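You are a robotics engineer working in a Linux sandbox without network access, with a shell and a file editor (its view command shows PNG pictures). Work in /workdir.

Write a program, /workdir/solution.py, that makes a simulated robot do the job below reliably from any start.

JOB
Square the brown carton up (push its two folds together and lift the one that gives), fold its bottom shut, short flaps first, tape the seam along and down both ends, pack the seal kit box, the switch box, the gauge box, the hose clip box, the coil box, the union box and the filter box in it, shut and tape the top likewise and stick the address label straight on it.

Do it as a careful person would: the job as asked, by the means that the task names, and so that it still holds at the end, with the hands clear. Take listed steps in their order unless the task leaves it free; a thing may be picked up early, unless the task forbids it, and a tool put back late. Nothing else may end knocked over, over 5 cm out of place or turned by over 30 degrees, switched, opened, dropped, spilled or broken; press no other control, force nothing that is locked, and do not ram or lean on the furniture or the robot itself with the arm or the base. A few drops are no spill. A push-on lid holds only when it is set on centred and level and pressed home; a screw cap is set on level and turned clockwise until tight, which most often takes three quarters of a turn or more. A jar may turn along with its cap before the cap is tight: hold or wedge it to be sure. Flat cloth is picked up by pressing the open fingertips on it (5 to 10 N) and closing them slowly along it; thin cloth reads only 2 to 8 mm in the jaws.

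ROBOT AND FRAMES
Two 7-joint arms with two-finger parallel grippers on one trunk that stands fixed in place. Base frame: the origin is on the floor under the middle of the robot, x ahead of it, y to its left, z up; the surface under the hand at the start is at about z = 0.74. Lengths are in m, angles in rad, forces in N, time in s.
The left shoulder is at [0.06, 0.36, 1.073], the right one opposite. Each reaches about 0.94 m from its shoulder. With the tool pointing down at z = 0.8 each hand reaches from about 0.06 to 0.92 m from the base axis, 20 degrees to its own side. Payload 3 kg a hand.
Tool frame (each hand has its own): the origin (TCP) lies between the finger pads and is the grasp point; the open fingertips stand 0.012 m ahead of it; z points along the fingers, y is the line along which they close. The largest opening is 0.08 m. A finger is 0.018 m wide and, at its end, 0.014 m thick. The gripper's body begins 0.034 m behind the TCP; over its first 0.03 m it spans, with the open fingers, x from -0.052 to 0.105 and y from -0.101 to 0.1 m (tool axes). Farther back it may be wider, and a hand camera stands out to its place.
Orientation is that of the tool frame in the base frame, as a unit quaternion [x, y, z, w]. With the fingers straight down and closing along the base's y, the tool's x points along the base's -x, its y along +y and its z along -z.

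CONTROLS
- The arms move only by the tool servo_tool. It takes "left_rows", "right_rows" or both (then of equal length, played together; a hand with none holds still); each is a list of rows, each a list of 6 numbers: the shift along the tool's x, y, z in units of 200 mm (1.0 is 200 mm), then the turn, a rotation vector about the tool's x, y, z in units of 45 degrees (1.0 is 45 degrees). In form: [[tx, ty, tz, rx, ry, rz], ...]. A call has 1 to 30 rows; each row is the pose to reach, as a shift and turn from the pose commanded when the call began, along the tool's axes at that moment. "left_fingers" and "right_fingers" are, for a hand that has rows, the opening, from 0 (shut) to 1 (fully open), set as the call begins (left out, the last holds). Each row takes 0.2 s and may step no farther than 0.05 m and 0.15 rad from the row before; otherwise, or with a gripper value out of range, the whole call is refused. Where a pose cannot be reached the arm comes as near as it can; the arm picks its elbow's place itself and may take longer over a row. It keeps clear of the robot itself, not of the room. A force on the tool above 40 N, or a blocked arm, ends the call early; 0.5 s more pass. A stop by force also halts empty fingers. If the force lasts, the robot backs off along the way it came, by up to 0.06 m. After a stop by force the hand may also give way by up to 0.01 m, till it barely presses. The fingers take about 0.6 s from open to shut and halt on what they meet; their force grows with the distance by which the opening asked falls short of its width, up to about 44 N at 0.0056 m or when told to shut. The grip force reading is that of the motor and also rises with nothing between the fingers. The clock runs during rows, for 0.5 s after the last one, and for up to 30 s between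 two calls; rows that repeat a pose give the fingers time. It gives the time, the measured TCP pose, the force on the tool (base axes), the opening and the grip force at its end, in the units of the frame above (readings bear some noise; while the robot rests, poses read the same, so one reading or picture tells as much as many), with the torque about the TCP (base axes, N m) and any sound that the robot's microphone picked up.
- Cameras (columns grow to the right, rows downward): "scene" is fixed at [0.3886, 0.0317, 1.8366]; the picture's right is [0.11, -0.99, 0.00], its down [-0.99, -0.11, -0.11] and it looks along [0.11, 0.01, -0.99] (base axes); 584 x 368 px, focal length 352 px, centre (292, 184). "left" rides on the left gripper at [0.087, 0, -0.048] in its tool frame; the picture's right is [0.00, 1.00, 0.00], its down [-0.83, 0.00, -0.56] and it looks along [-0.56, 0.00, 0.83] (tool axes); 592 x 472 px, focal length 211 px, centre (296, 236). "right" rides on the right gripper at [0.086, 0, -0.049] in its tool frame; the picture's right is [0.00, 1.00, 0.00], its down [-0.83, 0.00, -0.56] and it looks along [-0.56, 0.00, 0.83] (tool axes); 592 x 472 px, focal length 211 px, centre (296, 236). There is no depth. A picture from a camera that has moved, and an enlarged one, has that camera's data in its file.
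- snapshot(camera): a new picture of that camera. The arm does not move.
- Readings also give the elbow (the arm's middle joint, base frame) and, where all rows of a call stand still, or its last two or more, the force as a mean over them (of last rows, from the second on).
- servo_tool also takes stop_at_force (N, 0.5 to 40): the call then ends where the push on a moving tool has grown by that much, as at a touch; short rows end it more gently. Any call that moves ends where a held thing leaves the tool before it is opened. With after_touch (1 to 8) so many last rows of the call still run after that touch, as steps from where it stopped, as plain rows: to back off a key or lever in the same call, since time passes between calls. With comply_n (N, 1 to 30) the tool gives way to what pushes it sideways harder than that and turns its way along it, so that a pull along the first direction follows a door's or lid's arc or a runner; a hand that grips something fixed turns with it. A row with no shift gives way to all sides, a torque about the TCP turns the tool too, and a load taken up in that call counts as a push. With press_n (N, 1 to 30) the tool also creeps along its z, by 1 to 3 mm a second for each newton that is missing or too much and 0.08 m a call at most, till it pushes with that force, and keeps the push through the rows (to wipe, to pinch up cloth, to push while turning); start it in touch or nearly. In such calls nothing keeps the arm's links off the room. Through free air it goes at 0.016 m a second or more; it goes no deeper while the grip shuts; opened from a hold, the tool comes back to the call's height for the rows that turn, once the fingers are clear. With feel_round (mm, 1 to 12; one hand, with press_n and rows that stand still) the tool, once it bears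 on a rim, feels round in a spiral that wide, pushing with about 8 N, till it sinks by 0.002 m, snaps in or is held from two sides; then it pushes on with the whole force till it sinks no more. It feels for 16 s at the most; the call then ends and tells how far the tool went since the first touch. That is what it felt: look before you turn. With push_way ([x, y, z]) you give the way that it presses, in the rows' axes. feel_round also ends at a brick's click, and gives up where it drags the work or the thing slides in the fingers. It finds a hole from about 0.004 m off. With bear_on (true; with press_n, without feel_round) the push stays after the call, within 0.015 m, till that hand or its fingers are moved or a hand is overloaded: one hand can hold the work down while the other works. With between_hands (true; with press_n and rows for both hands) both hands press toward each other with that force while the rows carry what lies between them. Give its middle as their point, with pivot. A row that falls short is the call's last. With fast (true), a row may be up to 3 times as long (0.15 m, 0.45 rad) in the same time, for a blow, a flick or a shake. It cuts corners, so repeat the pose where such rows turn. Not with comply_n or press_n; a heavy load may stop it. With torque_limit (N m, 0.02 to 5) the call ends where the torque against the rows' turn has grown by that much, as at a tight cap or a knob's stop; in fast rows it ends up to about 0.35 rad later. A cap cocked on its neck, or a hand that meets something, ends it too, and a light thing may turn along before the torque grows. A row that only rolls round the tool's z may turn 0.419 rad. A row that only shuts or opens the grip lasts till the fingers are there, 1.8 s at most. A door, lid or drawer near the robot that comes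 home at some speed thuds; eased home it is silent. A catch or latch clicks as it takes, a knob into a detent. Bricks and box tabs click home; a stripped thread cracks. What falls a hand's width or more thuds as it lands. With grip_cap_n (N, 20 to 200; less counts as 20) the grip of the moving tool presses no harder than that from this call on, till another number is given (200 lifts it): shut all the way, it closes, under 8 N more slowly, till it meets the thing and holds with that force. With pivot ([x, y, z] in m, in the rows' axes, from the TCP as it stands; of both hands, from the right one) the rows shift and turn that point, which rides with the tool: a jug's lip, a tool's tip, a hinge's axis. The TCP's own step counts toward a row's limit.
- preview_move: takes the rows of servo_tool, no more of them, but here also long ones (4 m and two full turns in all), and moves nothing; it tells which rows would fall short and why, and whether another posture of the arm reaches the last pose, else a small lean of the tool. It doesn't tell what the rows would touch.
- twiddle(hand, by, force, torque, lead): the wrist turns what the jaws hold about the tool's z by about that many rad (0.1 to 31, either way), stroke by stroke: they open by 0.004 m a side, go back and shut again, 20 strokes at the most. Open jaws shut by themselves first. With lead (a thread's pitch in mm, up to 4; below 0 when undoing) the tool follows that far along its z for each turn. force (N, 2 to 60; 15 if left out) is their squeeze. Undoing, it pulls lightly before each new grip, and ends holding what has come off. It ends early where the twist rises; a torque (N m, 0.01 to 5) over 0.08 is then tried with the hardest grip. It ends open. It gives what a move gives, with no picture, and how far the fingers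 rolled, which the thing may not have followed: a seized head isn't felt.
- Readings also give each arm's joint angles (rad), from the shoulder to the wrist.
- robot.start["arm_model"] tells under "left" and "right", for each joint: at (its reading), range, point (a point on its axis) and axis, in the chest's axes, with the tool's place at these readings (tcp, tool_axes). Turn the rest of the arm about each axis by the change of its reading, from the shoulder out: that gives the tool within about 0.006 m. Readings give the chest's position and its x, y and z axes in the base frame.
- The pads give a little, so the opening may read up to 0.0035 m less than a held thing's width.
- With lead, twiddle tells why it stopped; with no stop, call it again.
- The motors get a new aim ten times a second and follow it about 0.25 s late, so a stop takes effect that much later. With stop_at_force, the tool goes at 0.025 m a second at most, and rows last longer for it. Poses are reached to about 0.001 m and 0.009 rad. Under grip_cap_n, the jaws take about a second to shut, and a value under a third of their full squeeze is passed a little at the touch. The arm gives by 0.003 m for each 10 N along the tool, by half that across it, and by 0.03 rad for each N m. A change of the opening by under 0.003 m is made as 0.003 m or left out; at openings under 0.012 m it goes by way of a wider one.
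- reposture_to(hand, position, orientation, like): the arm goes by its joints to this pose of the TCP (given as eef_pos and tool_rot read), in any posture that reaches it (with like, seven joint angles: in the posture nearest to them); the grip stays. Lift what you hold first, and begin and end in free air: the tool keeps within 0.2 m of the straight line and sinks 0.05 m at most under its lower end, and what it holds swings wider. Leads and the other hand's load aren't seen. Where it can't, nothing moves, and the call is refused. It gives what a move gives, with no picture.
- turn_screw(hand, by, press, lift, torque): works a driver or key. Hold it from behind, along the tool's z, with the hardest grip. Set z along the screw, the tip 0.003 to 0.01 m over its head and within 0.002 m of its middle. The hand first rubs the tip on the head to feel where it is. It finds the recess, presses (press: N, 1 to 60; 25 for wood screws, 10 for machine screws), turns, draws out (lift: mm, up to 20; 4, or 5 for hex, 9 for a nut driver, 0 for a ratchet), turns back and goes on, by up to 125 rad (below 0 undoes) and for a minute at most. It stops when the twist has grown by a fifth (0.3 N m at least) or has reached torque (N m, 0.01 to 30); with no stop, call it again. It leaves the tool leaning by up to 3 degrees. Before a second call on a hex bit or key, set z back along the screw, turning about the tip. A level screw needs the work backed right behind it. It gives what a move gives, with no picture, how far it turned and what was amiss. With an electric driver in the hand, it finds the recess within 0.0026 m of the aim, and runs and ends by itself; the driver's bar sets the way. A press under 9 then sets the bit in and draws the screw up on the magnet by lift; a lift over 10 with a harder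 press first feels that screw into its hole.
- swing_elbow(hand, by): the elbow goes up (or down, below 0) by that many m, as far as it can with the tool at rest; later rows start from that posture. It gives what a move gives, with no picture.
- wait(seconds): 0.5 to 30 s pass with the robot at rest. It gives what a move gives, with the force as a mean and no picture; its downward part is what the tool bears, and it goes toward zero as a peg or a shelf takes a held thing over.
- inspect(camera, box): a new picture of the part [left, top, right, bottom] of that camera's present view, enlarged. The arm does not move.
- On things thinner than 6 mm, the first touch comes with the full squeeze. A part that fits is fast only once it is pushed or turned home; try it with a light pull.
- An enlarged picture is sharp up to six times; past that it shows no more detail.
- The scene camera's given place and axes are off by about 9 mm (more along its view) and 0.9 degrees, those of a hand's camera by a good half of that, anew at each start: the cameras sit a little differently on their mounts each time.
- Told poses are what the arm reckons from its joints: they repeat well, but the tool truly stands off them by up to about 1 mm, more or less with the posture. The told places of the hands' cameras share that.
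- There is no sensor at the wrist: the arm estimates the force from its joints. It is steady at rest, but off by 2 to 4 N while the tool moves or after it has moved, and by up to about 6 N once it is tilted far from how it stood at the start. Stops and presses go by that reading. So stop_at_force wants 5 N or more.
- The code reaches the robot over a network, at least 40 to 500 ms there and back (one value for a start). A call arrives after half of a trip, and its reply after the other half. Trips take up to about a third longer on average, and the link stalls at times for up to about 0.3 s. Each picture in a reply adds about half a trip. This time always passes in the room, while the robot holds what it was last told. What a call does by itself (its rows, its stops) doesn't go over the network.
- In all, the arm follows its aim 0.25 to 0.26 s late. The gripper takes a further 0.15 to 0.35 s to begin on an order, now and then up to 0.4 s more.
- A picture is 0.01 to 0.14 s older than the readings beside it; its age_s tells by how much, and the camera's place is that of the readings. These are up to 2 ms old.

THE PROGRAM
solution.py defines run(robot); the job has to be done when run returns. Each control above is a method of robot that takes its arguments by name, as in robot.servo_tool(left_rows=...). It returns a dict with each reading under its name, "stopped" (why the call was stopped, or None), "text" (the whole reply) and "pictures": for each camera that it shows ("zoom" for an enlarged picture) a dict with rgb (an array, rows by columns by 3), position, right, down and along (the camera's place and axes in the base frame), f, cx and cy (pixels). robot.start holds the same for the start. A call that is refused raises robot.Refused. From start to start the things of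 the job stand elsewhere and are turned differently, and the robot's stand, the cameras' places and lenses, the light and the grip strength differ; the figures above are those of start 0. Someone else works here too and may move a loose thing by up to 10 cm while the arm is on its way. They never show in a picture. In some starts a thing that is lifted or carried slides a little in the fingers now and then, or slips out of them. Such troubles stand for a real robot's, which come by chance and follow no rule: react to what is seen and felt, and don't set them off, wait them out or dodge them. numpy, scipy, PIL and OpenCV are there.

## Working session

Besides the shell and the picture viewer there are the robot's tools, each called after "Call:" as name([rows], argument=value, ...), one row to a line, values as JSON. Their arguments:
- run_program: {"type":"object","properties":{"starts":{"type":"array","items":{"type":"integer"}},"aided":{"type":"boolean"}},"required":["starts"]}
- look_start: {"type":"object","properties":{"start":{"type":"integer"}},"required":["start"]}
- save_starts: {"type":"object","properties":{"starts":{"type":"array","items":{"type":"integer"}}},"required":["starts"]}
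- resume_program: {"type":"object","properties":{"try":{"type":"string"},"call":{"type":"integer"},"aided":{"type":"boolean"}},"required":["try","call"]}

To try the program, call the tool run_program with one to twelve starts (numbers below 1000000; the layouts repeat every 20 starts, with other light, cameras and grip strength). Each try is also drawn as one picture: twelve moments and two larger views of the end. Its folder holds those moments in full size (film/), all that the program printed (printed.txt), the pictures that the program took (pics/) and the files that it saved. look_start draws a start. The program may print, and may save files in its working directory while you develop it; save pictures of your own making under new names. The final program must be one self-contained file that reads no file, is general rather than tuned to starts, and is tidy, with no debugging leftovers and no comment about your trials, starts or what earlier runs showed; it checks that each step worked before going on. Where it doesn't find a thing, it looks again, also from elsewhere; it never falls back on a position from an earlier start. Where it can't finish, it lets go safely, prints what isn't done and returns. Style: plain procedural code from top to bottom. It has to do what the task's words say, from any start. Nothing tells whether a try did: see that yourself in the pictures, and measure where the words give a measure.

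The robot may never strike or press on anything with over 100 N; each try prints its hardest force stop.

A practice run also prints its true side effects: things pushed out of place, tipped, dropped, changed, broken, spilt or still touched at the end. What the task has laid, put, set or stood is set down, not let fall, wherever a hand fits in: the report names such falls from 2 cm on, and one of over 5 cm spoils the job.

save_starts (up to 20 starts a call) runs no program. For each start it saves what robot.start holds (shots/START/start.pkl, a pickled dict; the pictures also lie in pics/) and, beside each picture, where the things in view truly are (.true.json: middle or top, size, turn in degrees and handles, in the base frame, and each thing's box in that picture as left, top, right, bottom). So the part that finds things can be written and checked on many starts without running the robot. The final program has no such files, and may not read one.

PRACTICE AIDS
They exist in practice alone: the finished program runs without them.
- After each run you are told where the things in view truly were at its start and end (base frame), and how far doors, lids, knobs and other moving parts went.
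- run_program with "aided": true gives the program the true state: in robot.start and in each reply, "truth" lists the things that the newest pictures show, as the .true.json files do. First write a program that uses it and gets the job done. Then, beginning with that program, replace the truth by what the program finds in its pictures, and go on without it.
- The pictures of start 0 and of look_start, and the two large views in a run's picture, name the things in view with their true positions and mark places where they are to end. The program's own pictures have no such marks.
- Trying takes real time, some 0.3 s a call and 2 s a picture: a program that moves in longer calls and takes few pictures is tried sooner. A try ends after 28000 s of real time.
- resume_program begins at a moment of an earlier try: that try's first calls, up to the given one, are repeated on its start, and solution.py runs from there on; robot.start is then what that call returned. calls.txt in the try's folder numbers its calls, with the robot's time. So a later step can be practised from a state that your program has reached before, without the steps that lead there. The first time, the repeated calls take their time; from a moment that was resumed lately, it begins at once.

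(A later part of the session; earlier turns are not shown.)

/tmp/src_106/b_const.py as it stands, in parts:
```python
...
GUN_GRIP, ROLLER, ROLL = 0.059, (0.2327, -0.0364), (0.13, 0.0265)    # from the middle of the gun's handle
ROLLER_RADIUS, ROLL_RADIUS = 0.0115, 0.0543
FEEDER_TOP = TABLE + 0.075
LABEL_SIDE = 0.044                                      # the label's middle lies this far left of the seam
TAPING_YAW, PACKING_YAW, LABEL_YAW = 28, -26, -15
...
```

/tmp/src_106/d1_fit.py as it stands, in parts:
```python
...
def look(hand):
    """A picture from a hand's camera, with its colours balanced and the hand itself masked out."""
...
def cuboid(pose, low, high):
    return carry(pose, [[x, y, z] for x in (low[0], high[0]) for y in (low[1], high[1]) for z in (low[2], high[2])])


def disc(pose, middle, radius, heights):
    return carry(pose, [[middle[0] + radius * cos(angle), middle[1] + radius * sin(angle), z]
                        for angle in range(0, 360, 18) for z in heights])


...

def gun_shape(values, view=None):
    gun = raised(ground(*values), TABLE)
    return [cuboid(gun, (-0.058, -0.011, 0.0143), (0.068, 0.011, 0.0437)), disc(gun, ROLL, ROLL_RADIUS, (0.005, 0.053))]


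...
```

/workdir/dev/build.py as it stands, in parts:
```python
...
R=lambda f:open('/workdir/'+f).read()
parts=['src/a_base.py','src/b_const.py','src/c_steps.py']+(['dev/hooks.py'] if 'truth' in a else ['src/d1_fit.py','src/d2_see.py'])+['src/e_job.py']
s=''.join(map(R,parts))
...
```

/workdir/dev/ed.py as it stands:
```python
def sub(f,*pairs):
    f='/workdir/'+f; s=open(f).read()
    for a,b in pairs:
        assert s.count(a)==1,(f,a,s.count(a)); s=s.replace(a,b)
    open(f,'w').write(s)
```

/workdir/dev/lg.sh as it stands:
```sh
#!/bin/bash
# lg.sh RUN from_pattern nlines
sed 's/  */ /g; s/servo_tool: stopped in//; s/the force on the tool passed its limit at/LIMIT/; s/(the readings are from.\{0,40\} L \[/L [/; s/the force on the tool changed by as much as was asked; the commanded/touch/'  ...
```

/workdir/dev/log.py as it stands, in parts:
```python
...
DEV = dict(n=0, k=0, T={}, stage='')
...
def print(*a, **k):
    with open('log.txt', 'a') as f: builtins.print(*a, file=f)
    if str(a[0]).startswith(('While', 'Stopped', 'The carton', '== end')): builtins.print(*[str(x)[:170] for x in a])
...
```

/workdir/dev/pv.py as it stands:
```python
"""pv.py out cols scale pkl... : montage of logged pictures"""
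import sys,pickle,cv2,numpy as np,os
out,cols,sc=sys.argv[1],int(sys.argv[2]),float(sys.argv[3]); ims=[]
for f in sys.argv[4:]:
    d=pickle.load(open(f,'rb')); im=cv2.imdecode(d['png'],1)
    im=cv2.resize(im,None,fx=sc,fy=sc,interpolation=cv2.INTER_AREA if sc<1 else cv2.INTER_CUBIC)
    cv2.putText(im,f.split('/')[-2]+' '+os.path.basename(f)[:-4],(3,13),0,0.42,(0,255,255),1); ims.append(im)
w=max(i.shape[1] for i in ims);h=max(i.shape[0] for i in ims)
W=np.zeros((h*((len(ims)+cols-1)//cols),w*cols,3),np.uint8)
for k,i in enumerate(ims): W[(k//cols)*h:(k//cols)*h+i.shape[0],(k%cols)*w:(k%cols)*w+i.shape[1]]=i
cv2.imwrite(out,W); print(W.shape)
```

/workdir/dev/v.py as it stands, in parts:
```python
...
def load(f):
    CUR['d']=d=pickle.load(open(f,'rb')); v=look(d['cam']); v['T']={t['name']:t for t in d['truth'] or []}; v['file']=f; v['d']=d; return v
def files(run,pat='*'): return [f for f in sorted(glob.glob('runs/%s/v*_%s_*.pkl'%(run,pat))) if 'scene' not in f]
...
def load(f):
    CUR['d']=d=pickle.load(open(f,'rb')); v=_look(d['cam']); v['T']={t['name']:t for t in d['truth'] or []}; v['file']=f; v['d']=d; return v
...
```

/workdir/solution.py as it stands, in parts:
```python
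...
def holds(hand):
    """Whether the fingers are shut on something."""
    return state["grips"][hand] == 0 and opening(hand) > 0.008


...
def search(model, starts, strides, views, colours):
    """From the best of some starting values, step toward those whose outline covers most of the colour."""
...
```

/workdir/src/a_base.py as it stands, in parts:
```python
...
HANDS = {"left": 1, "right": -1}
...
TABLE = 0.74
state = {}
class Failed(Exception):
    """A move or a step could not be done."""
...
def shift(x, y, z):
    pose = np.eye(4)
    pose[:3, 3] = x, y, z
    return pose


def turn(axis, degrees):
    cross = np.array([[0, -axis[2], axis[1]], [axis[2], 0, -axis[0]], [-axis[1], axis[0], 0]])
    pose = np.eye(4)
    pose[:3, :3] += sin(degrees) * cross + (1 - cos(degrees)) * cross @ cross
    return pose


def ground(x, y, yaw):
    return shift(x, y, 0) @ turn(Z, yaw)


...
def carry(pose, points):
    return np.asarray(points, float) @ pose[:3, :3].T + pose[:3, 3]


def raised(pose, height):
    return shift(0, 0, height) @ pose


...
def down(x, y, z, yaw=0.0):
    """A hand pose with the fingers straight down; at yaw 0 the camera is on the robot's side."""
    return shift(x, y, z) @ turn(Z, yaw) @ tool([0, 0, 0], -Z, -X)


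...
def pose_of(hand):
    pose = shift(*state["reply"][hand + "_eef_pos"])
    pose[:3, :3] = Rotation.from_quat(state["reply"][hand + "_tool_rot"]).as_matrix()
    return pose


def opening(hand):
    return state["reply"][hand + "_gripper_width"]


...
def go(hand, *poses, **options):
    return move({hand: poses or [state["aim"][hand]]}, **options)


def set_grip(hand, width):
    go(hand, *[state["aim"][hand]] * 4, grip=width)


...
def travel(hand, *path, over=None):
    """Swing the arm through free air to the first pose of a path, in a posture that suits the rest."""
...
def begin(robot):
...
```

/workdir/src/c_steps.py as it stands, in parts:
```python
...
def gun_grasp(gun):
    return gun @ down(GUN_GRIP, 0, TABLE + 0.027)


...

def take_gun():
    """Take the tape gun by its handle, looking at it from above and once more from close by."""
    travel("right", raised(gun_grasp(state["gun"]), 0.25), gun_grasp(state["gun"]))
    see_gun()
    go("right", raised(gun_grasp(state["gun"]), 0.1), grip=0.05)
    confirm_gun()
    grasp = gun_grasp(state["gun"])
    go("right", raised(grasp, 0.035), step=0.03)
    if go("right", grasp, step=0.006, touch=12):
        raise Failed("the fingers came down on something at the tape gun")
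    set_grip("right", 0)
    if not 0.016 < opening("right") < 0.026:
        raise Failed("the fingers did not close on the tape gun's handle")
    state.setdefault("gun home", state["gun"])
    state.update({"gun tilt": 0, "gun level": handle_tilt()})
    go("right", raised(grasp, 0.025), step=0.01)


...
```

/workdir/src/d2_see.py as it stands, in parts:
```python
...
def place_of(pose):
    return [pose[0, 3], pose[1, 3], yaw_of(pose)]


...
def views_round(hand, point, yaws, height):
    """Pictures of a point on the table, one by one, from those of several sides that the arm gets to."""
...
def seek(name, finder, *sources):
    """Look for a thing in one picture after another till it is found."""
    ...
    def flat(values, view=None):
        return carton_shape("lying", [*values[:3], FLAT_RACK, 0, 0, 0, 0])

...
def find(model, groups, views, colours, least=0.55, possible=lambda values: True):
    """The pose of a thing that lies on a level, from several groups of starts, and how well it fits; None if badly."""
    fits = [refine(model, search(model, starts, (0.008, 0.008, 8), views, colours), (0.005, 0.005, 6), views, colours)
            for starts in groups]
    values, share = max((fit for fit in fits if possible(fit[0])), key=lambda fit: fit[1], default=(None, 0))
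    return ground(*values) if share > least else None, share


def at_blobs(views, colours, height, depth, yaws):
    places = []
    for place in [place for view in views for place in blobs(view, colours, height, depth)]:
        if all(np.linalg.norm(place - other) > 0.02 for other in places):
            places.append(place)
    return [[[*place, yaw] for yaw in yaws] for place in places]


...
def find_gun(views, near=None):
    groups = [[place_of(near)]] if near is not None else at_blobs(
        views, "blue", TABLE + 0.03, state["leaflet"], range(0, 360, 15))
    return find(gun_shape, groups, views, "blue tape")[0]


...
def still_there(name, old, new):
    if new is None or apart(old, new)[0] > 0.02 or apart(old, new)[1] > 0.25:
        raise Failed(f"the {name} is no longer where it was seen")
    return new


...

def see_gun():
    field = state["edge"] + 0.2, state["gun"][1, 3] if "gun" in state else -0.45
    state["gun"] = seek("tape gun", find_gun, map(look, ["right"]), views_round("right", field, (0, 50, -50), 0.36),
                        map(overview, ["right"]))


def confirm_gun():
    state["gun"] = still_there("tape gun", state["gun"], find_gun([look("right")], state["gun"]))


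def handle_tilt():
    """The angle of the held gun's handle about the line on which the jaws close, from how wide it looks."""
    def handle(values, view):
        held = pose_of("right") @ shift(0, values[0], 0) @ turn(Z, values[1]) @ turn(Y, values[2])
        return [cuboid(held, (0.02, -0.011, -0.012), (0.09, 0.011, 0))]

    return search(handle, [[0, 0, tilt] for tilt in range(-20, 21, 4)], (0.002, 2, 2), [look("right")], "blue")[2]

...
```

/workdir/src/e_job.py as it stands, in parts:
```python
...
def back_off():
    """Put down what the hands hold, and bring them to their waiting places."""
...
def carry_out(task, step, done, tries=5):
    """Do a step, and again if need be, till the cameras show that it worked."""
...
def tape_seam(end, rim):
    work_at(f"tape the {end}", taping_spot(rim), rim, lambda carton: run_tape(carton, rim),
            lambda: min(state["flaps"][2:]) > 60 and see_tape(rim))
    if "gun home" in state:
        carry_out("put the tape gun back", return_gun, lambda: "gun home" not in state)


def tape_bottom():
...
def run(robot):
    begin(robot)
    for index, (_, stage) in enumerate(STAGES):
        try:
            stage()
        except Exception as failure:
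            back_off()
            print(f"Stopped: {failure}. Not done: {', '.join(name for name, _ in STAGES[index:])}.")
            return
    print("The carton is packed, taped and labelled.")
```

```bash
cd /workdir; python3 - <<'E'
exec(open('dev/ed.py').read())
sub('src/b_const.py',('ROLLER_RADIUS, ROLL_RADIUS = 0.0115, 0.0543\n','''ROLLER_RADIUS, ROLL_RADIUS = 0.0115, 0.0543
GUN_LIES = {0: (0, 0.029), 90: (7.2, 0.018), -90: (21, 0.031)}    # turn about the handle: its slope and its height
'''))
sub('src/d1_fit.py',('''def gun_shape(values, view=None):
    gun = raised(ground(*values), TABLE)
    return [cuboid(gun, (-0.058, -0.011, 0.0143), (0.068, 0.011, 0.0437)), disc(gun, ROLL, ROLL_RADIUS, (0.005, 0.053))]
''','''def gun_shape(lie, values):
    slope, height = GUN_LIES[lie]
    gun = raised(ground(*values), TABLE + height) @ turn(Y, -slope) @ turn(X, lie)
    return [cuboid(gun, (-0.058, -0.011, -0.0147), (0.068, 0.011, 0.0147)), disc(gun, ROLL, ROLL_RADIUS, (-0.024, 0.024))]
'''))
sub('src/d2_see.py',('''    groups = [[place_of(near)]] if near is not None else at_blobs(
        views, "blue", TABLE + 0.03, state["leaflet"], range(0, 360, 15))
    return find(gun_shape, groups, views, "blue tape")[0]
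''','''    """Where the tape gun is. It is taken to lie flat, unless standing on an edge fits clearly better."""
    groups = [[place_of(near)]] if near is not None else at_blobs(
        views, "blue", TABLE + 0.03, state["leaflet"], range(0, 360, 15))
    found, least = None, 0.55
    for lie in GUN_LIES:
        gun, share = find(lambda values, view: gun_shape(lie, values), groups, views, "blue tape", least)
        least = max(least, share + 0.15 * (lie == 0))
        if gun is not None:
            found, state["gun lie"] = gun, lie
    return found
'''),
('''    state["gun"] = still_there("tape gun", state["gun"], find_gun([look("right")], state["gun"]))
''','''    state["gun"] = still_there("tape gun", state["gun"], find_gun([look("right")], state["gun"]))
    if state["gun lie"]:
        raise Failed("the tape gun does not lie flat")


def see_gun_on_edge():
    """Look from both sides, which tells on which edge the tape gun stands."""
    views = list(views_round("right", state["gun"][:2, 3], (-50, 0, 50), 0.3))
    state["gun"] = still_there("tape gun", state["gun"], find_gun(views, state["gun"]))
'''))
sub('src/c_steps.py',('''def take_gun():''','''def topple_gun():
    """Push the top of the tape roll sideways, so that a gun that stands on an edge comes to lie flat."""
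    def beside(y, height):
        return state["gun"] @ down(0.12, y * np.sign(state["gun lie"]), TABLE + height)

    travel("right", beside(-0.055, 0.25), beside(-0.055, 0.1), beside(0.015, 0.1))
    go("right", beside(-0.055, 0.15), step=0.03, grip=0)
    if go("right", beside(-0.055, 0.103), beside(0.015, 0.103), step=0.005, touch=10):
        raise Failed("the fingers met something at the tape gun")
    go("right", beside(0.015, 0.28), grip=0.05)


def take_gun():'''),
('''    see_gun()
    go("right", raised(gun_grasp(state["gun"]), 0.1), grip=0.05)
''','''    see_gun()
    if state["gun lie"]:
        see_gun_on_edge()
    if state["gun lie"]:
        topple_gun()
        see_gun()
    go("right", raised(gun_grasp(state["gun"]), 0.1), grip=0.05)
'''))
E
cat > /tmp/t4.py <<'E'
exec(open('/workdir/dev/v.py').read())
def shares(views):
    groups=at_blobs(views, "blue", TABLE + 0.03, state["leaflet"], range(0, 360, 15))
    return [round(find(lambda values, view: gun_shape(lie, values), groups, views, "blue tape")[1],2) for lie in GUN_LIES]
run='109_start59'; state.update(pickle.load(open(f'runs/{run}/state5.pkl','rb'))['state'])
V=[load(f) for f in files(run,'seegun')][:7]
for v in V:
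    g=find_gun([v]); print(v['file'][-22:],shares([v]),g is not None and (np.round(place_of(g),3),state['gun lie']))
print(shares(V[3:6]))
for r in sorted(glob.glob('runs/109_start*'))[:9]:
    run=r[5:]; state.update(pickle.load(open(f'runs/{run}/state5.pkl','rb'))['state'])
    print(run,[shares([load(f)]) for f in (files(run,'seegun')[:2]+files(run,'confirmgun')[:1])])
E
python3 /tmp/t4.py
```

```text
/v023_seegun_right.pkl [np.float64(0.91), np.float64(0.3), np.float64(0.43)] (array([ 0.487, -0.577,  4.917]), 0)
/v137_seegun_right.pkl [np.float64(0.85), np.float64(0.33), np.float64(0.35)] (array([ 0.489, -0.579,  5.255]), 0)
/v181_seegun_right.pkl [np.float64(0.42), np.float64(0.54), np.float64(0.58)] (array([  0.436,  -0.585, -15.979]), -90)
/v183_seegun_right.pkl [np.float64(0.26), np.float64(0.78), np.float64(0.76)] (array([  0.437,  -0.588, -14.699]), 90)
/v185_seegun_right.pkl [np.float64(0.4), np.float64(0.68), np.float64(0.42)] (array([  0.438,  -0.587, -15.233]), 90)
/v187_seegun_right.pkl [np.float64(0.16), np.float64(0.5), np.float64(0.34)] False
/v189_seegun_right.pkl [np.float64(0.45), np.float64(0.61), np.float64(0.38)] (array([  0.438,  -0.586, -14.798]), 90)
[np.float64(0.21), np.float64(0.65), np.float64(0.47)]
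109_start26 [[np.float64(0.89), np.float64(0.32), np.float64(0.36)], [np.float64(0.84), np.float64(0.34), np.float64(0.3)], [np.float64(0.8), np.float64(0.28), np.float64(0.42)]]
109_start28 [[np.float64(0.93), np.float64(0.25), np.float64(0.38)], [np.float64(0.87), np.float64(0.38), np.float64(0.37)], [np.float64(0.82), np.float64(0.3), np.float64(0.43)]]
109_start29 [[np.float64(0.9), np.float64(0.34), np.float64(0.57)], [np.float64(0.84), np.float64(0.32), np.float64(0.34)], [np.float64(0.85), np.float64(0.22), np.float64(0.23)]]
109_start33 [[np.float64(0.92), np.float64(0.3), np.float64(0.34)], [np.float64(0.85), np.float64(0.35), np.float64(0.34)], [np.float64(0.79), np.float64(0.36), np.float64(0.44)]]
109_start35 [[np.float64(0.91), np.float64(0.28), np.float64(0.45)], [np.float64(0.86), np.float64(0.33), np.float64(0.22)], [np.float64(0.88), np.float64(0.19), np.float64(0.37)]]
109_start36 [[np.float64(0.88), np.float64(0.28), np.float64(0.41)], [np.float64(0.83), np.float64(0.35), np.float64(0.36)], [np.float64(0.79), np.float64(0.26), np.float64(0.39)]]
109_start37 [[np.float64(0.72), np.float64(0.31), np.float64(0.4)], [np.float64(0.76), np.float64(0.36), np.float64(0.38)], [np.float64(0.81), np.float64(0.26), np.float64(0.42)]]
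109_start47 [[np.float64(0.75), np.float64(0.33), np.float64(0.39)], [np.float64(0.82), np.float64(0.33), np.float64(0.3)], [np.float64(0.84), np.float64(0.25), np.float64(0.43)]]
109_start58 [[np.float64(0.93), np.float64(0.28), np.float64(0.38)], [np.float64(0.83), np.float64(0.27), np.float64(0.35)], [np.float64(0.85), np.float64(0.23), np.float64(0.39)]]
```

```bash
cd /workdir; grep -c "topple_gun" src/c_steps.py; python3 - <<'E'
exec(open('dev/ed.py').read())
sub('src/e_job.py',('''    if "gun home" in state:
        carry_out("put the tape gun back", return_gun, lambda: "gun home" not in state)
''','''    if "gun home" in state:
        with suppress(GivenUp):
            carry_out("put the tape gun back", return_gun, lambda: "gun home" not in state)
'''),
('''    print("The carton is packed, taped and labelled.")''','''    print("The carton is packed, taped and labelled.")
    if "gun home" in state:
        print("Not done: putting the tape gun back.")'''))
E
cat > dev/x6.py <<'E'

def run(robot):
    begin(robot); state['aim'] = {h: pose_of(h) for h in HANDS}; state['gun home'] = state['gun']
    state['carton'] = ground(0.55, -0.162, 28.8)
    carry_out("put the tape gun back", return_gun, lambda: "gun home" not in state)
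_sg = see_gun
def see_gun():
    _sg(); print('see_gun', np.array(place_of(state['gun'])), state['gun lie'], DEV['T'].get('blue tape gun'))
E
sed -n 178,182p runs/109_start59/calls.txt; python3 dev/build.py from=109_start59:5 extra=x6
```

```text
2
178 473.2 s snapshot
179 477.3 s reposture_to
180 479.5 s reposture_to
181 479.9 s snapshot
182 482.7 s reposture_to
resume 109_start59 call 131
```

Call:
resume_program(try="109_start59", call=179, aided=true)

```text
start 59: the program crashed; ended at 698 s after 101 calls; force stops 0; side effects: none; picture: runs/110_start59/film.png
truly, at the start (base frame, m): brown carton middle [0.56, -0.115, 0.742], turned -90.0 degrees; seal kit box middle [0.672, 0.067, 0.752], turned 10.0 degrees; brown carton inside top [0.515, -0.115, 0.828], turned -90.0 degrees; switch box middle [0.764, 0.155, 0.754], turned 130.0 degrees; gauge box middle [0.538, 0.081, 0.758], turned 50.0 degrees; hose clip box middle [0.768, -0.054, 0.755], turned 43.0 degrees; coil box middle [0.525, 0.282, 0.76], turned -58.0 degrees; union box middle [0.624, 0.231, 0.753], turned 87.0 degrees; filter box middle [0.393, 0.048, 0.759], turned -176.0 degrees; address label middle [0.79, -0.4, 0.815], turned -90.0 degrees; brown carton back top flap middle [0.654, -0.285, 0.752], turned to 0.0 degrees (shut 90.0, open 0.0); brown carton back wall middle [0.56, -0.285, 0.752], turned to 178.0 degrees (shut 90.0, open 0.0); brown carton right top flap middle [0.65, -0.32, 0.745], turned to -0.0 degrees (shut 90.0, open 0.0); brown carton right wall middle [0.56, -0.32, 0.745], turned to 2.0 degrees (shut 90.0, open 0.0); brown carton front top flap middle [0.654, -0.115, 0.742], turned to 0.0 degrees (shut 90.0, open 0.0); brown carton left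 wall middle [0.56, -0.08, 0.749], turned to 2.0 degrees (shut 90.0, open 0.0)
truly, at the end (base frame, m): brown carton middle [0.503, -0.059, 0.876], turned -162.0 degrees; seal kit box middle [0.672, 0.067, 0.752], turned 10.0 degrees; brown carton inside top [0.53, -0.142, 0.921], turned -162.0 degrees; switch box middle [0.453, 0.195, 0.754], turned -170.0 degrees; gauge box middle [0.538, 0.081, 0.758], turned 50.0 degrees; hose clip box middle [0.62, 0.358, 0.755], turned 43.0 degrees; coil box middle [0.525, 0.282, 0.76], turned -58.0 degrees; union box middle [0.624, 0.231, 0.753], turned 87.0 degrees; filter box middle [0.393, 0.048, 0.759], turned -176.0 degrees; address label middle [0.79, -0.4, 0.815], turned -90.0 degrees; brown carton front bottom flap middle [0.516, -0.1, 0.927], turned to 90.2 degrees (shut 90.0, open 0.0); brown carton right bottom flap middle [0.455, -0.167, 0.923], turned to 90.0 degrees (shut 90.0, open 0.0); brown carton left bottom flap middle [0.604, -0.117, 0.923], turned to 90.1 degrees (shut 90.0, open 0.0); blue tape gun middle [0.437, -0.41, 0.786], turned 71.0 degrees; brown carton back bottom flap middle [0.542, -0.184, 0.927], turned to 90.0 degrees (shut 90.0, open 0.0); brown carton back wall middle [0.555, -0.225, 0.876], turned to 90.7 degrees (shut 90.0, open 0.0)
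truly, parts that move: brown carton back top flap turns from 90 (shut) to 0 (open) degrees: 0 at the start, 0 to 1.1 on the way, 1 at the end; brown carton back wall turns from 90 (shut) to 0 (open) degrees: 178 at the start, 46.1 to 178 on the way, 90.7 at the end; brown carton right top flap turns from 90 (shut) to 0 (open) degrees: -0 at the start, -0 to -0 on the way, 0 at the end; brown carton right wall turns from 90 (shut) to 0 (open) degrees: 2 at the start, 2 to 133.9 on the way, 89.3 at the end; brown carton front top flap turns from 90 (shut) to 0 (open) degrees: 0 at the start, 0 to 0.5 on the way, 0.3 at the end; brown carton left wall turns from 90 (shut) to 0 (open) degrees: 2 at the start, 2 to 90.8 on the way, 89.3 at the end; brown carton left top flap turns from 90 (shut) to 0 (open) degrees: 0 at the start, 0 to 0 on the way, -0 at the end; brown carton front bottom flap turns from 90 (shut) to 0 (open) degrees: 0 at the start, 0 to 90.3 on the way, 90.2 at the end
While trying to put the tape gun back: the tape gun does not lie flat.
While trying to put the tape gun back: the tape gun does not lie flat.
While trying to put the tape gun back: the tape gun is no longer where it was seen.
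While trying to put the tape gun back: the tape gun does not lie flat.
While trying to put the tape gun back: the tape gun is no longer where it was seen.
Traceback (most recent call last):
  File "solution.py", line 2047, in run
    carry_out("put the tape gun back", return_gun, lambda: "gun home" not in state)
    ~~~~~~~~~^^^^^^^^^^^^^^^^^^^^^^^^^^^^^^^^^^^^^^^^^^^^^^^^^^^^^^^^^^^^^^^^^^^^^^
  File "solution.py", line 1774, in carry_out
    raise GivenUp(f"could not {task}")
<run_path>.GivenUp: could not put the tape gun back
```

```bash
cd /workdir; dev/lg.sh 110_start59 '.' 14 230; python3 dev/pv.py /tmp/a.png 3 0.6 $(ls runs/110_start59/v*.pkl | head -9)
```

```text
see_gun [ 0.436 -0.585 -16.022] -90 {'name': 'blue tape gun', 'centre': [0.525, -0.61, 0.786], 'size': [0.307, 0.125, 0.058], 'yaw': -15.0, 'tilt': 90, 'foot_top_z': [0.706, 0.865], 'handles': [[0.437, -0.587, 0.758]]}
see_gun [ 0.442 -0.569 3.769] -90 {'name': 'blue tape gun', 'centre': [0.535, -0.561, 0.786], 'size': [0.307, 0.125, 0.058], 'yaw': 3.0, 'tilt': 90, 'foot_top_z': [0.706, 0.865], 'handles': [[0.444, -0.566, 0.758]]}
see_gun [ 0.445 -0.566 2.543] 90 {'name': 'blue tape gun', 'centre': [0.535, -0.561, 0.786], 'size': [0.307, 0.125, 0.058], 'yaw': 3.0, 'tilt': 90, 'foot_top_z': [0.706, 0.865], 'handles': [[0.444, -0.566, 0.758]]}
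see_gun [ 0.443 -0.547 21.295] -90 {'name': 'blue tape gun', 'centre': [0.529, -0.511, 0.786], 'size': [0.307, 0.125, 0.058], 'yaw': 22.0, 'tilt': 90, 'foot_top_z': [0.706, 0.865], 'handles': [[0.444, -0.544, 0.758]]}
see_gun [ 0.442 -0.546 20.92 ] -90 {'name': 'blue tape gun', 'centre': [0.529, -0.511, 0.786], 'size': [0.307, 0.125, 0.058], 'yaw': 22.0, 'tilt': 90, 'foot_top_z': [0.706, 0.865], 'handles': [[0.444, -0.544, 0.758]]}
see_gun [ 0.452 -0.518 -140.741] -90 {'name': 'blue tape gun', 'centre': [0.51, -0.468, 0.786], 'size': [0.307, 0.125, 0.058], 'yaw': 38.0, 'tilt': 90, 'foot_top_z': [0.706, 0.865], 'handles': [[0.438, -0.525, 0.758]]}
see_gun [ 0.438 -0.527 37.683] -90 {'name': 'blue tape gun', 'centre': [0.51, -0.468, 0.786], 'size': [0.307, 0.125, 0.058], 'yaw': 38.0, 'tilt': 90, 'foot_top_z': [0.706, 0.865], 'handles': [[0.438, -0.525, 0.758]]}
see_gun [ 0.428 -0.511 55.835] -90 {'name': 'blue tape gun', 'centre': [0.478, -0.433, 0.786], 'size': [0.307, 0.125, 0.058], 'yaw': 56.0, 'tilt': 90, 'foot_top_z': [0.706, 0.865], 'handles': [[0.427, -0.508, 0.758]]}
see_gun [ 0.429 -0.51 55.953] 90 {'name': 'blue tape gun', 'centre': [0.478, -0.433, 0.786], 'size': [0.307, 0.125, 0.058], 'yaw': 56.0, 'tilt': 90, 'foot_top_z': [0.706, 0.865], 'handles': [[0.427, -0.508, 0.758]]}
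see_gun [ 0.415 -0.482 -106.45 ] -90 {'name': 'blue tape gun', 'centre': [0.437, -0.41, 0.786], 'size': [0.307, 0.125, 0.058], 'yaw': 71.0, 'tilt': 90, 'foot_top_z': [0.706, 0.865], 'handles': [[0.408, -0.496, 0.758]]}
(849, 1065, 3)
```

View /tmp/a.png

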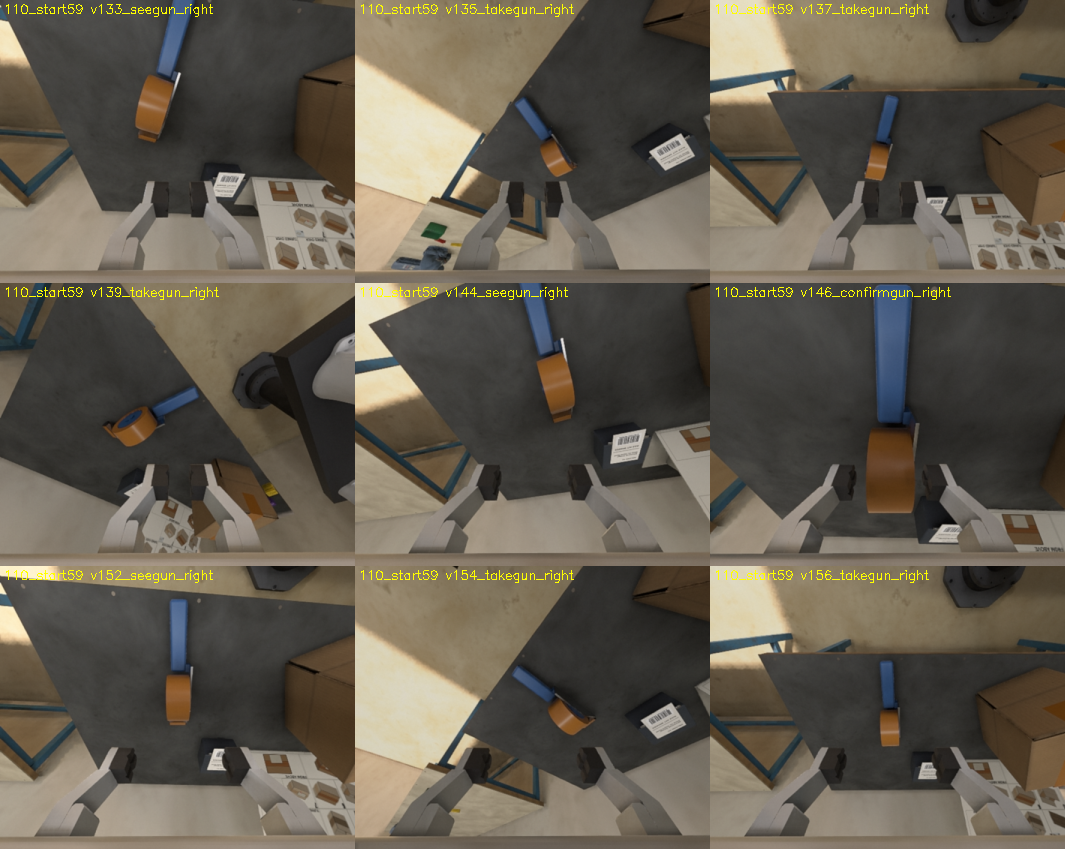

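```bash
cd /workdir; python3 - <<'E'
exec(open('dev/ed.py').read())
s=open('src/c_steps.py').read()
a=s.index('def topple_gun'); b=s.index('def take_gun')
s=s[:a]+'''def lay_gun_flat():
    """Take a tape gun that stands on an edge by the top of its roll, and tip it till it will settle flat."""
    side = np.sign(state["gun lie"])
    path = [state["gun"] @ shift(0, side * (0.029 - 0.05 * part), TABLE + 0.002 * part) @ turn(X, -50 * side * part)
            @ down(0.128, -0.029 * side, 0.103) for part in np.linspace(0, 1, 13)]
    travel("right", raised(path[0], 0.15), path[0], path[-1])
    go("right", raised(path[0], 0.04), step=0.03, grip=0.075)
    if go("right", path[0], step=0.005, touch=10):
        raise Failed("the fingers came down on something at the tape gun")
    set_grip("right", 0)
    if not 0.04 < opening("right") < 0.065:
        raise Failed("the fingers did not close on the tape roll")
    go("right", *path[1:])
    set_grip("right", 0.08)
    go("right", path[-1] @ shift(0, 0, -0.05), raised(path[0], 0.18), step=[0.004, 0.03])


'''+s[b:]
s=s.replace('        topple_gun()\n','        lay_gun_flat()\n')
open('src/c_steps.py','w').write(s)
sub('src/d2_see.py',('''    views = list(views_round("right", state["gun"][:2, 3], (-50, 0, 50), 0.3))
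    state["gun"] = still_there("tape gun", state["gun"], find_gun(views, state["gun"]))
''','''    views = list(views_round("right", carry(state["gun"], [0.09, 0, 0])[:2], (-50, 0, 50), 0.3))
    state["gun"] = seek("tape gun", lambda _: find_gun(views), views[:1])
'''))
E
sed -n '/^def back_off/,/^def attempt/p' src/e_job.py | head -12; python3 dev/build.py from=109_start59:5 extra=x6
```

```text
def back_off():
    """Put down what the hands hold, and bring them to their waiting places."""
    call("wait", seconds=1.5)
    if holds("right") and "gun home" in state:
        with suppress(Failed):
            go("right", raised(state["aim"]["right"], 0.03), step=0.01)
        with suppress(Failed):
            withdraw("left")
        with suppress(Failed):
            lay_gun_down()
    if holds("right") and "gun home" in state:
        with suppress(Failed):
resume 109_start59 call 131
```

Call:
resume_program(try="109_start59", call=179, aided=true)

```text
start 59: the program ran to its end; ended at 541 s after 31 calls; force stops 0; side effects: none; picture: runs/111_start59/film.png
truly, at the start (base frame, m): brown carton middle [0.56, -0.115, 0.742], turned -90.0 degrees; seal kit box middle [0.672, 0.067, 0.752], turned 10.0 degrees; brown carton inside top [0.515, -0.115, 0.828], turned -90.0 degrees; switch box middle [0.764, 0.155, 0.754], turned 130.0 degrees; gauge box middle [0.538, 0.081, 0.758], turned 50.0 degrees; hose clip box middle [0.768, -0.054, 0.755], turned 43.0 degrees; coil box middle [0.525, 0.282, 0.76], turned -58.0 degrees; union box middle [0.624, 0.231, 0.753], turned 87.0 degrees; filter box middle [0.393, 0.048, 0.759], turned -176.0 degrees; address label middle [0.79, -0.4, 0.815], turned -90.0 degrees; brown carton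 back top flap middle [0.654, -0.285, 0.752], turned to 0.0 degrees (shut 90.0, open 0.0); brown carton back wall middle [0.56, -0.285, 0.752], turned to 178.0 degrees (shut 90.0, open 0.0); brown carton right top flap middle [0.65, -0.32, 0.745], turned to -0.0 degrees (shut 90.0, open 0.0); brown carton right wall middle [0.56, -0.32, 0.745], turned to 2.0 degrees (shut 90.0, open 0.0); brown carton front top flap middle [0.654, -0.115, 0.742], turned to 0.0 degrees (shut 90.0, open 0.0); brown carton left wall middle [0.56, -0.08, 0.749], turned to 2.0 degrees (shut 90.0, open 0.0)
truly, at the end (base frame, m): brown carton middle [0.508, -0.085, 0.876], turned -151.0 degrees; seal kit box middle [0.672, 0.067, 0.752], turned 10.0 degrees; brown carton inside top [0.55, -0.161, 0.921], turned -151.0 degrees; switch box middle [0.453, 0.195, 0.754], turned -170.0 degrees; gauge box middle [0.538, 0.081, 0.758], turned 50.0 degrees; hose clip box middle [0.62, 0.358, 0.755], turned 43.0 degrees; coil box middle [0.525, 0.282, 0.76], turned -58.0 degrees; union box middle [0.624, 0.231, 0.753], turned 87.0 degrees; filter box middle [0.393, 0.048, 0.759], turned -176.0 degrees; address label middle [0.79, -0.4, 0.815], turned -90.0 degrees; brown carton front bottom flap middle [0.529, -0.123, 0.927], turned to 90.2 degrees (shut 90.0, open 0.0); brown carton right bottom flap middle [0.481, -0.2, 0.923], turned to 90.0 degrees (shut 90.0, open 0.0); brown carton right wall middle [0.443, -0.221, 0.876], turned to 89.3 degrees (shut 90.0, open 0.0); brown carton back bottom flap middle [0.569, -0.2, 0.927], turned to 90.0 degrees (shut 90.0, open 0.0); brown carton left bottom flap middle [0.618, -0.123, 0.923], turned to 90.3 degrees (shut 90.0, open 0.0); brown carton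 back wall middle [0.59, -0.238, 0.876], turned to 90.7 degrees (shut 90.0, open 0.0)
truly, parts that move: brown carton back top flap turns from 90 (shut) to 0 (open) degrees: 0 at the start, 0 to 1 on the way, 1 at the end; brown carton back wall turns from 90 (shut) to 0 (open) degrees: 178 at the start, 90.7 to 178 on the way, 90.7 at the end; brown carton right top flap turns from 90 (shut) to 0 (open) degrees: -0 at the start, -0 to -0 on the way, 0 at the end; brown carton right wall turns from 90 (shut) to 0 (open) degrees: 2 at the start, 2 to 89.3 on the way, 89.3 at the end; brown carton front top flap turns from 90 (shut) to 0 (open) degrees: 0 at the start, 0 to 0 on the way, 0 at the end; brown carton left wall turns from 90 (shut) to 0 (open) degrees: 2 at the start, 2 to 2 on the way, 2 at the end; brown carton front bottom flap turns from 90 (shut) to 0 (open) degrees: 90.2 at the start, 90.2 to 90.2 on the way, 90.2 at the end; brown carton right bottom flap turns from 90 (shut) to 0 (open) degrees: 90 at the start, 90 to 90 on the way, 90 at the end
```

```bash
cd /workdir; dev/lg.sh 111_start59 '.' 8 230; grep -n "gun home\|gun lie" src/*.py | cut -c1-140
```

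```text
see_gun [ 0.436 -0.587 -14.672] -90 {'name': 'blue tape gun', 'centre': [0.525, -0.61, 0.786], 'size': [0.307, 0.125, 0.058], 'yaw': -15.0, 'tilt': 90, 'foot_top_z': [0.706, 0.865], 'handles': [[0.437, -0.587, 0.758]]}
see_gun [ 0.434 -0.621 -7.513] 0 {'name': 'blue tape gun', 'centre': [0.526, -0.616, 0.769], 'size': [0.307, 0.125, 0.058], 'yaw': -8.0, 'tilt': 0, 'foot_top_z': [0.74, 0.798], 'handles': [[0.431, -0.62, 0.769]]}
 gun [ 0.433 -0.621 -7.558] err [ 1.8 -1.5] 0.4
 grip 25.7 left q [0.48, -0.461, 0.084, 2.351, 0.286, 1.127, 0.452]
 call 159 t=534  row 5 (right hand): touch L [0.4089, 0.0899, 1.1598] [0.0, -0.4, 0.7] R [0.5468, -0.5721, 0.7669] [-0.8, -1.5, -2.9]
src/c_steps.py:290:    side = np.sign(state["gun lie"])
src/c_steps.py:309:    if state["gun lie"]:
src/c_steps.py:311:    if state["gun lie"]:
src/c_steps.py:323:    state.setdefault("gun home", state["gun"])
src/c_steps.py:330:    grasp = gun_grasp(state["gun home"])
src/c_steps.py:335:    state["gun"] = state.pop("gun home")
src/d2_see.py:125:            found, state["gun lie"] = gun, lie
src/d2_see.py:169:    if state["gun lie"]:
src/e_job.py:264:    if holds("right") and "gun home" in state:
src/e_job.py:271:    if holds("right") and "gun home" in state:
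src/e_job.py:273:            grasp = gun_grasp(state["gun home"])
src/e_job.py:377:    if "gun home" in state:
src/e_job.py:379:            carry_out("put the tape gun back", return_gun, lambda: "gun home" not in state)
src/e_job.py:445:    if "gun home" in state:
```

```bash
cd /workdir; python3 - <<'E'
exec(open('dev/ed.py').read())
s=open('src/e_job.py').read()
s=s.replace('    if holds("right") and "gun home" in state:\n','    if holds_gun():\n')
s=s.replace('def back_off():','def holds_gun():\n    return "gun home" in state and holds("right") and opening("right") < 0.03\n\n\ndef back_off():')
open('src/e_job.py','w').write(s)
E
python3 dev/build.py final; wc solution.py; python3 - <<'E'
import ast,re
s=open('/workdir/solution.py').read(); t=ast.parse(s)
names=[n.name for n in t.body if isinstance(n,(ast.FunctionDef,ast.ClassDef))]+[a.asname or a.name for n in t.body if isinstance(n,(ast.Import,ast.ImportFrom)) for a in n.names]
names+=[x.id for n in t.body if isinstance(n,ast.Assign) for tg in n.targets for x in ast.walk(tg) if isinstance(x,ast.Name)]
print('unused',[n for n in names if len(re.findall(r'\b'+n+r'\b',s))<2]); print('dups',{n for n in names if names.count(n)>1})
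import builtins
defined=set(names)|set(dir(builtins))
for f in [n for n in t.body if isinstance(n,ast.FunctionDef)]:
    local={x.id for x in ast.walk(f) if isinstance(x,ast.Name) and not isinstance(x.ctx,ast.Load)}|{x.arg for x in ast.walk(f) if isinstance(x,ast.arg)}|{x.name for x in ast.walk(f) if isinstance(x,(ast.FunctionDef,ast.ExceptHandler))}
    bad={x.id for x in ast.walk(f) if isinstance(x,ast.Name)}-local-defined
    if bad: print(f.name,bad)
print('long',[(i+1,len(l)) for i,l in enumerate(s.split('\n')) if len(l)>122])
print([l for l in s.split('\n') if re.search(r'open\(|pickle|truth|DEV|import os|sleep',l)])
E
sed -n '/^def both/,/^def gun_grasp/p' src/c_steps.py
```

```text
 1931 11067 88695 solution.py
unused ['force_on', 'run']
dups set()
long [(223, 123), (470, 126), (486, 127), (599, 127), (1140, 129), (1306, 127), (1470, 124), (1476, 132), (1514, 128), (1600, 123), (1804, 124)]
[]
def both(pose_for, *values):
    """Paths for the two hands from a function of the hand's side and each of the values."""
    return {hand: [pose_for(side, value) for value in values] for hand, side in HANDS.items()}


def travel_both(paths):
    for hand, path in paths.items():
        travel(hand, *path)


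def square_up(flat, first, goal):
    """Squeeze the two folds together, lift the right one, and bend the walls past square so that they stay."""
    def frame(angle):
        return blend(flat, goal, np.clip((angle - first - 13) / max(3, 68 - first), 0, 1))

    def lifting(angle, squeeze, lean=8):
        fold = shift(0, -HALF_LONG - 0.17 * cos(angle) - CARD * sin(angle) + squeeze,
                     TABLE + 0.0036 + 0.17 * sin(angle))
        return frame(angle) @ fold @ turn(X, -lean) @ down(0, -0.0125, 0.0055)

    def backing(angle, squeeze):
        climb = max(angle, 48)
        across = 0.066 * (cos(48) - cos(climb)) + CARD * (sin(climb) - sin(48))
        up = 0.066 * (sin(climb) - sin(48)) + CARD * (cos(climb) - cos(48)) + np.interp(angle, [6, 15], [0, 0.0014])
        return frame(angle) @ down(0, HALF_LONG + 0.009 - squeeze + across, TABLE + 0.0142 + up, -90)

    def bending(angle, lean, depth):
        edge = shift(0, -0.0305 - 0.17 * cos(angle), TABLE + 0.007 + 0.17 * sin(angle) - depth)
        return goal @ edge @ turn(X, -lean) @ down(0, -0.095, -0.034)

    def fingers(side, angle, squeeze=None):
        if squeeze is None:
            squeeze = np.interp(angle, [15, 30, 50, 70], [0.0108, 0.008, 0.004, 0.0013])
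        return backing(angle, squeeze) if side > 0 else lifting(angle, squeeze)

    def beside(*heights):
        return both(lambda side, height: raised(fingers(side, first, -0.006), height), *heights)

    opened = both(fingers, *[angle for angle in (*steps(2, 20, 12), *steps(20, 86, 16)) if angle > first])
    travel_both({hand: beside(0.16, 0)[hand] + opened[hand][-1:] for hand in HANDS})
    move(beside(0.08), grip=0)
    confirm_carton(*HANDS)
    move(beside(0.012, 0), step=[0.03, 0.002])
    move(both(fingers, first), step=0.003)
    move(opened)
    go("right", lifting(86, 0.0013, 20), bending(86, 28, 0.013), step=[0.006, 0.003])
    left = state["aim"]["left"]
    go("left", shift(0, 0.04, 0.06) @ left, shift(0, 0.17, 0.2) @ left)
    go("right", *[bending(angle, np.interp(angle, [100, 125], [28, 35]), np.interp(angle, [100, 140], [0.013, 0.005]))
                  for angle in steps(86, 133, 16)])
    call("wait", seconds=20)
    go("right", *[bending(angle, 35, 0.003) for angle in steps(133, 88.5, 24)])
    right = state["aim"]["right"]
    go("right", raised(right, 0.02), shift(0, -0.08, 0.12) @ right, step=[0.005, 0.045])
    park()


def clamp_paths(*stations, pitch=10):
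    """Both hands' paths with their fingertips on either side of a point, given with a roll and half their distance."""
    return {hand: [middle @ turn(Y, roll) @ shift(0, side * half_gap, 0)
                   @ tool([0, 0, 0], [0, -side * cos(pitch), -sin(pitch)], Z) @ shift(-0.006, 0, -0.012)
                   for middle, roll, half_gap in stations] for hand, side in HANDS.items()}


def quarter_turn(start, end, rolls, half_width, lift, spread):
    """Clamp the carton between the hands, lift it, roll it by a right angle and set it down."""
    first, last = rolls
    tight, near, loose = half_width - 0.005, half_width + 0.008, half_width + 0.035
    top = blend(raised(start, lift), raised(end, lift), 0)
    top[2, 3] = max(start[2, 3], end[2, 3]) + lift
    over = raised(end, top[2, 3] - end[2, 3])
    move(clamp_paths((start, first, loose), (start, first, near), (start, first, tight)),
         step=[0.045, 0.012, 0.002], grip=spread)
    move(clamp_paths((raised(start, 0.02), first, tight), (top, first, tight)), step=[0.008, 0.02])
    move(clamp_paths(*[(blend(top, over, part), first + part * (last - first), tight) for part in steps(0, 1, 16)]))
    move(clamp_paths((raised(end, 0.012), last, tight), (end, last, tight), (end, last, near), (end, last, loose)),
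         step=[0.02, 0.002, 0.004, 0.015])


def tip_over(start, end, rolls, half_width, lift, spread=0.06):
    """One quarter turn, from the hands' waiting places and back."""
    wide = half_width + 0.08
    course = clamp_paths((raised(start, 0.17), rolls[0], wide), (start, rolls[0], half_width),
                         (raised(end, lift), np.mean(rolls), half_width), (end, rolls[1], half_width))
    travel_both(course)
    confirm_carton(*HANDS)
    quarter_turn(start, end, rolls, half_width, lift, spread)
    move(clamp_paths((raised(end, 0.17), rolls[1], wide)))
    park()


def stand_up(sleeve, goal):
    """Turn the lying sleeve so that the flaps which point at the robot point up."""
    height = TABLE + 0.138
    above_middle = height - TABLE - HALF_SHORT - CARD
    tip_over(sleeve @ shift(-0.008, -0.003, height), goal @ shift(above_middle, 0, TABLE + 0.144),
             (-45, 45), HALF_LONG + CARD, 0.075)


def slide_across(carton, turned, goal):
    """Turn the carton and slide it sideways between the fingertips, with the hands steep to keep above the feeder."""
    def path(*stations):
        return clamp_paths(*[(raised(pose, TOP_RIM - 0.013), 0, HALF_SHORT + CARD + gap) for pose, gap in stations], pitch=50)

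    travel_both(path((raised(carton, 0.15), 0.05), (carton, 0), (goal, 0)))
    confirm_carton(*HANDS)
    move(path((carton, 0.035), (carton, 0.008), (carton, -0.001)), step=[0.03, 0.012, 0.002], grip=0.06)
    move(path(*[(blend(carton, turned, part), -0.001) for part in steps(0, 1, 12)], (goal, -0.001)), step=0.01)
    move(path((goal, 0.008), (goal, 0.03), (raised(goal, 0.15), 0.05)), step=[0.004, 0.015, 0.045])
    park()


def push_along(carton, distance):
    """Push the upright carton along its seam with one hand's open fingers."""
    def behind(gap, height):
        return carton @ down(-np.sign(distance) * (HALF_LONG + CARD + 0.009 + gap), 0, TOP_RIM - 0.012 + height)

    stroke = abs(distance) + 0.001
    path = [behind(0.012, 0.15), behind(0.012, 0), behind(-stroke, 0), behind(0.008 - stroke, 0), behind(0.008 - stroke, 0.15)]
    hand = max(HANDS, key=lambda hand: plan_posture(hand, path)[0])
    travel(hand, *path)
    confirm_carton(*HANDS)
    go(hand, *path[1:], step=[0.012, 0.005, 0.005, 0.02], grip=0.07)
    park()


def shift_carton(carton, goal, rim):
    """Move a carton that has no flap to hold it by, without turning it over."""
    start = ground(*carton[:2, 3], np.clip(yaw_of(carton), -33, 33))
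    along, across, _ = carry(np.linalg.inv(goal), carton[:3, 3])
    if rim == BOTTOM_RIM:
        tip_over(raised(start, TABLE + 0.136), raised(goal, TABLE + 0.136), (10, 10), HALF_SHORT + CARD, 0.02)
    elif abs(across) > 0.007 or apart(carton, goal)[1] > 0.1:
        slide_across(start, goal @ shift(along, across, 0), goal @ shift(along, 0, 0))
    else:
        push_along(carton, -along)


def turn_on_end(carton, goal):
    tip_over(carton @ shift(-0.03, 0, TABLE + 0.136), goal @ shift(0, 0, TABLE + 0.1535),
             (-45, 45), HALF_SHORT + CARD, 0.06)


def turn_upright(on_end, goal):
    tip_over(on_end @ shift(-0.035, 0, TABLE + 0.1685), goal @ shift(0.045, 0, TABLE + 0.0875),
             (-85, 5), HALF_SHORT + CARD, 0.045)


def swivel(carton, goal, rim):
    """Pinch an upright long flap with the left hand and slide the carton round to a new place."""
    options = []
    for side in (1, -1):
        for yaw in (0, 180):
            pinch = down(0, side * (HALF_SHORT + CARD / 2), rim + FLAP - 0.014, yaw)
            path = [raised(carton @ pinch, 0.1)] + [blend(carton, goal, part) @ pinch for part in (0, 0.5, 1)]
            options.append((plan_posture("left", path)[0], len(options), pinch, path))
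    pinch, path = max(options)[2:]
    travel("left", *path)
    confirm_carton("right")
    go("left", path[0], path[1], step=0.02, grip=0.045)
    set_grip("left", 0)
    distance, angle = apart(carton, goal)
    go("left", *[blend(carton, goal, part) @ pinch for part in steps(0, 1, 2 + int(angle / 0.09 + distance / 0.015))])
    set_grip("left", 0.045)
    go("left", raised(goal @ pinch, 0.12))
    park()


# ---------------------------------------------------------------- flaps

def flap_push(frame, hinge, side, angle, reach, gap=0.0, along=0.0):
    """Shut fingers, leaning outward, on the outside of a flap whose hinge runs along the frame's x."""
    half_width, height = hinge
    hand = tool([0, 0, 0], [0, -side, -1], -X)
    normal = np.array([0, side * cos(angle), sin(angle)])
    clear = CARD + gap + 0.012 * abs(normal @ hand[:3, 2]) + 0.0115 * abs(normal @ hand[:3, 1])
    point = [along, side * (half_width - reach * sin(angle)), height + reach * cos(angle)] + clear * normal
    return frame @ shift(*point) @ hand


def fold_pair(frame, hinge, along, furthest, seconds):
    """Fold two opposite flaps together, hold them till the creases take, and let them rise again."""
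    def push(side, angle, gap=0.0):
        return flap_push(frame, hinge, side, angle, np.interp(angle, [45, 90, 135], [0.061, 0.05, 0.04]), gap, along)

    hover = both(lambda side, height: raised(push(side, 0, 0.07), height), 0.11)
    course = both(push, 0, furthest)
    travel_both({hand: hover[hand] + course[hand] for hand in HANDS})
    confirm_carton(*HANDS)
    move(both(lambda side, gap: push(side, 0, gap), 0.03, 0.008), step=[0.045, 0.015], grip=0)
    move(both(push, *steps(-4, furthest, 26)))
    call("wait", seconds=seconds)
    move(both(push, *steps(furthest, 30, 10)))
    move(hover)
    park()


def fold_short_flaps(carton, rim, seconds):
    across = carton @ turn(Z, 90 if yaw_of(carton) < 0 else -90)
    fold_pair(across, (HALF_LONG, rim - CARD), 0.028, 110, seconds)


def fold_long_flaps(carton, rim):
    fold_pair(carton, (HALF_SHORT, rim), 0.0, 92, 10)


def crease_short_flaps(carton):
    """Bend both short flaps far into the empty carton with the gripper's body, so that they rest level."""
    def at(height):
        return carton @ down(0, -CAMERA_OFFSET, BOTTOM_RIM + height - 0.034, -90)

    travel("left", at(0.2), at(-0.047))
    confirm_carton(*HANDS)
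    go("left", at(0.12), at(0.05), at(-0.0465), step=[0.045, 0.012, 0.005], grip=0)
    call("wait", seconds=15)
    go("left", at(0.015), at(0.2), step=[0.004, 0.03])
    park()


def fold_top_long_flaps(carton):
    """The left hand keeps the short flaps down till the right one has brought a long flap over them."""
    def holding(height, back=0.0):
        hand = tool([0, -0.006, TOP_RIM + 0.0137 + height], [0, -sin(27), -cos(27)], -Y)
        return carton @ hand @ shift(0, 0, -back)

    def leading(angle, gap=0.0):
        lean = np.interp(angle, [50, 85], [80, 45])
        hand = tool([0, 0, 0], [0, sin(lean), -cos(lean)], Z)
        normal = np.array([0, -cos(angle), sin(angle)])
        reach = np.interp(angle, [0, 20, 40, 50, 70], [0.07, 0.065, 0.052, 0.046, 0.05])
        clear = CARD + gap + 0.012 * abs(normal @ hand[:3, 2]) + 0.008 * abs(normal @ hand[:3, 0])
        return carton @ shift(*([0.05, reach * sin(angle) - HALF_SHORT, TOP_RIM + reach * cos(angle)] + clear * normal)) @ hand

    def following(angle, gap=0.0):
        return flap_push(carton, (HALF_SHORT, TOP_RIM), 1, angle, np.interp(angle, [45, 90], [0.065, 0.05]), gap, -0.03)

    travel("left", holding(0.15), holding(0))
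    confirm_carton(*HANDS)
    go("left", holding(0.045), holding(-0.004), step=[0.02, 0.005], grip=0.08)
    travel("right", raised(leading(0, 0.08), 0.12), leading(0), leading(90))
    go("right", leading(0, 0.05), leading(0, 0.008), step=[0.045, 0.015], grip=0.08)
    go("right", *[leading(angle) for angle in steps(-4, 50, 16)])
    go("left", holding(0.01), holding(0.03, 0.02), holding(0.16, 0.03), step=[0.005, 0.01, 0.04])
    go("right", *[leading(angle) for angle in steps(50, 90, 10)], leading(90, -0.004))
    travel("left", raised(following(0, 0.07), 0.13), following(0), following(90))
    go("left", following(0, 0.03), following(0, 0.008), step=[0.045, 0.015], grip=0)
    go("left", *[following(angle) for angle in steps(-4, 92, 24)])
    call("wait", seconds=10)
    angles = steps(90, 30, 10)
    move({"left": [following(angle) for angle in angles] + [raised(following(0, 0.05), 0.12)],
          "right": [leading(angle) for angle in angles] + [raised(leading(0, 0.05), 0.14)]})
    park()


# ---------------------------------------------------------------- tape

def gun_grasp(gun):
```

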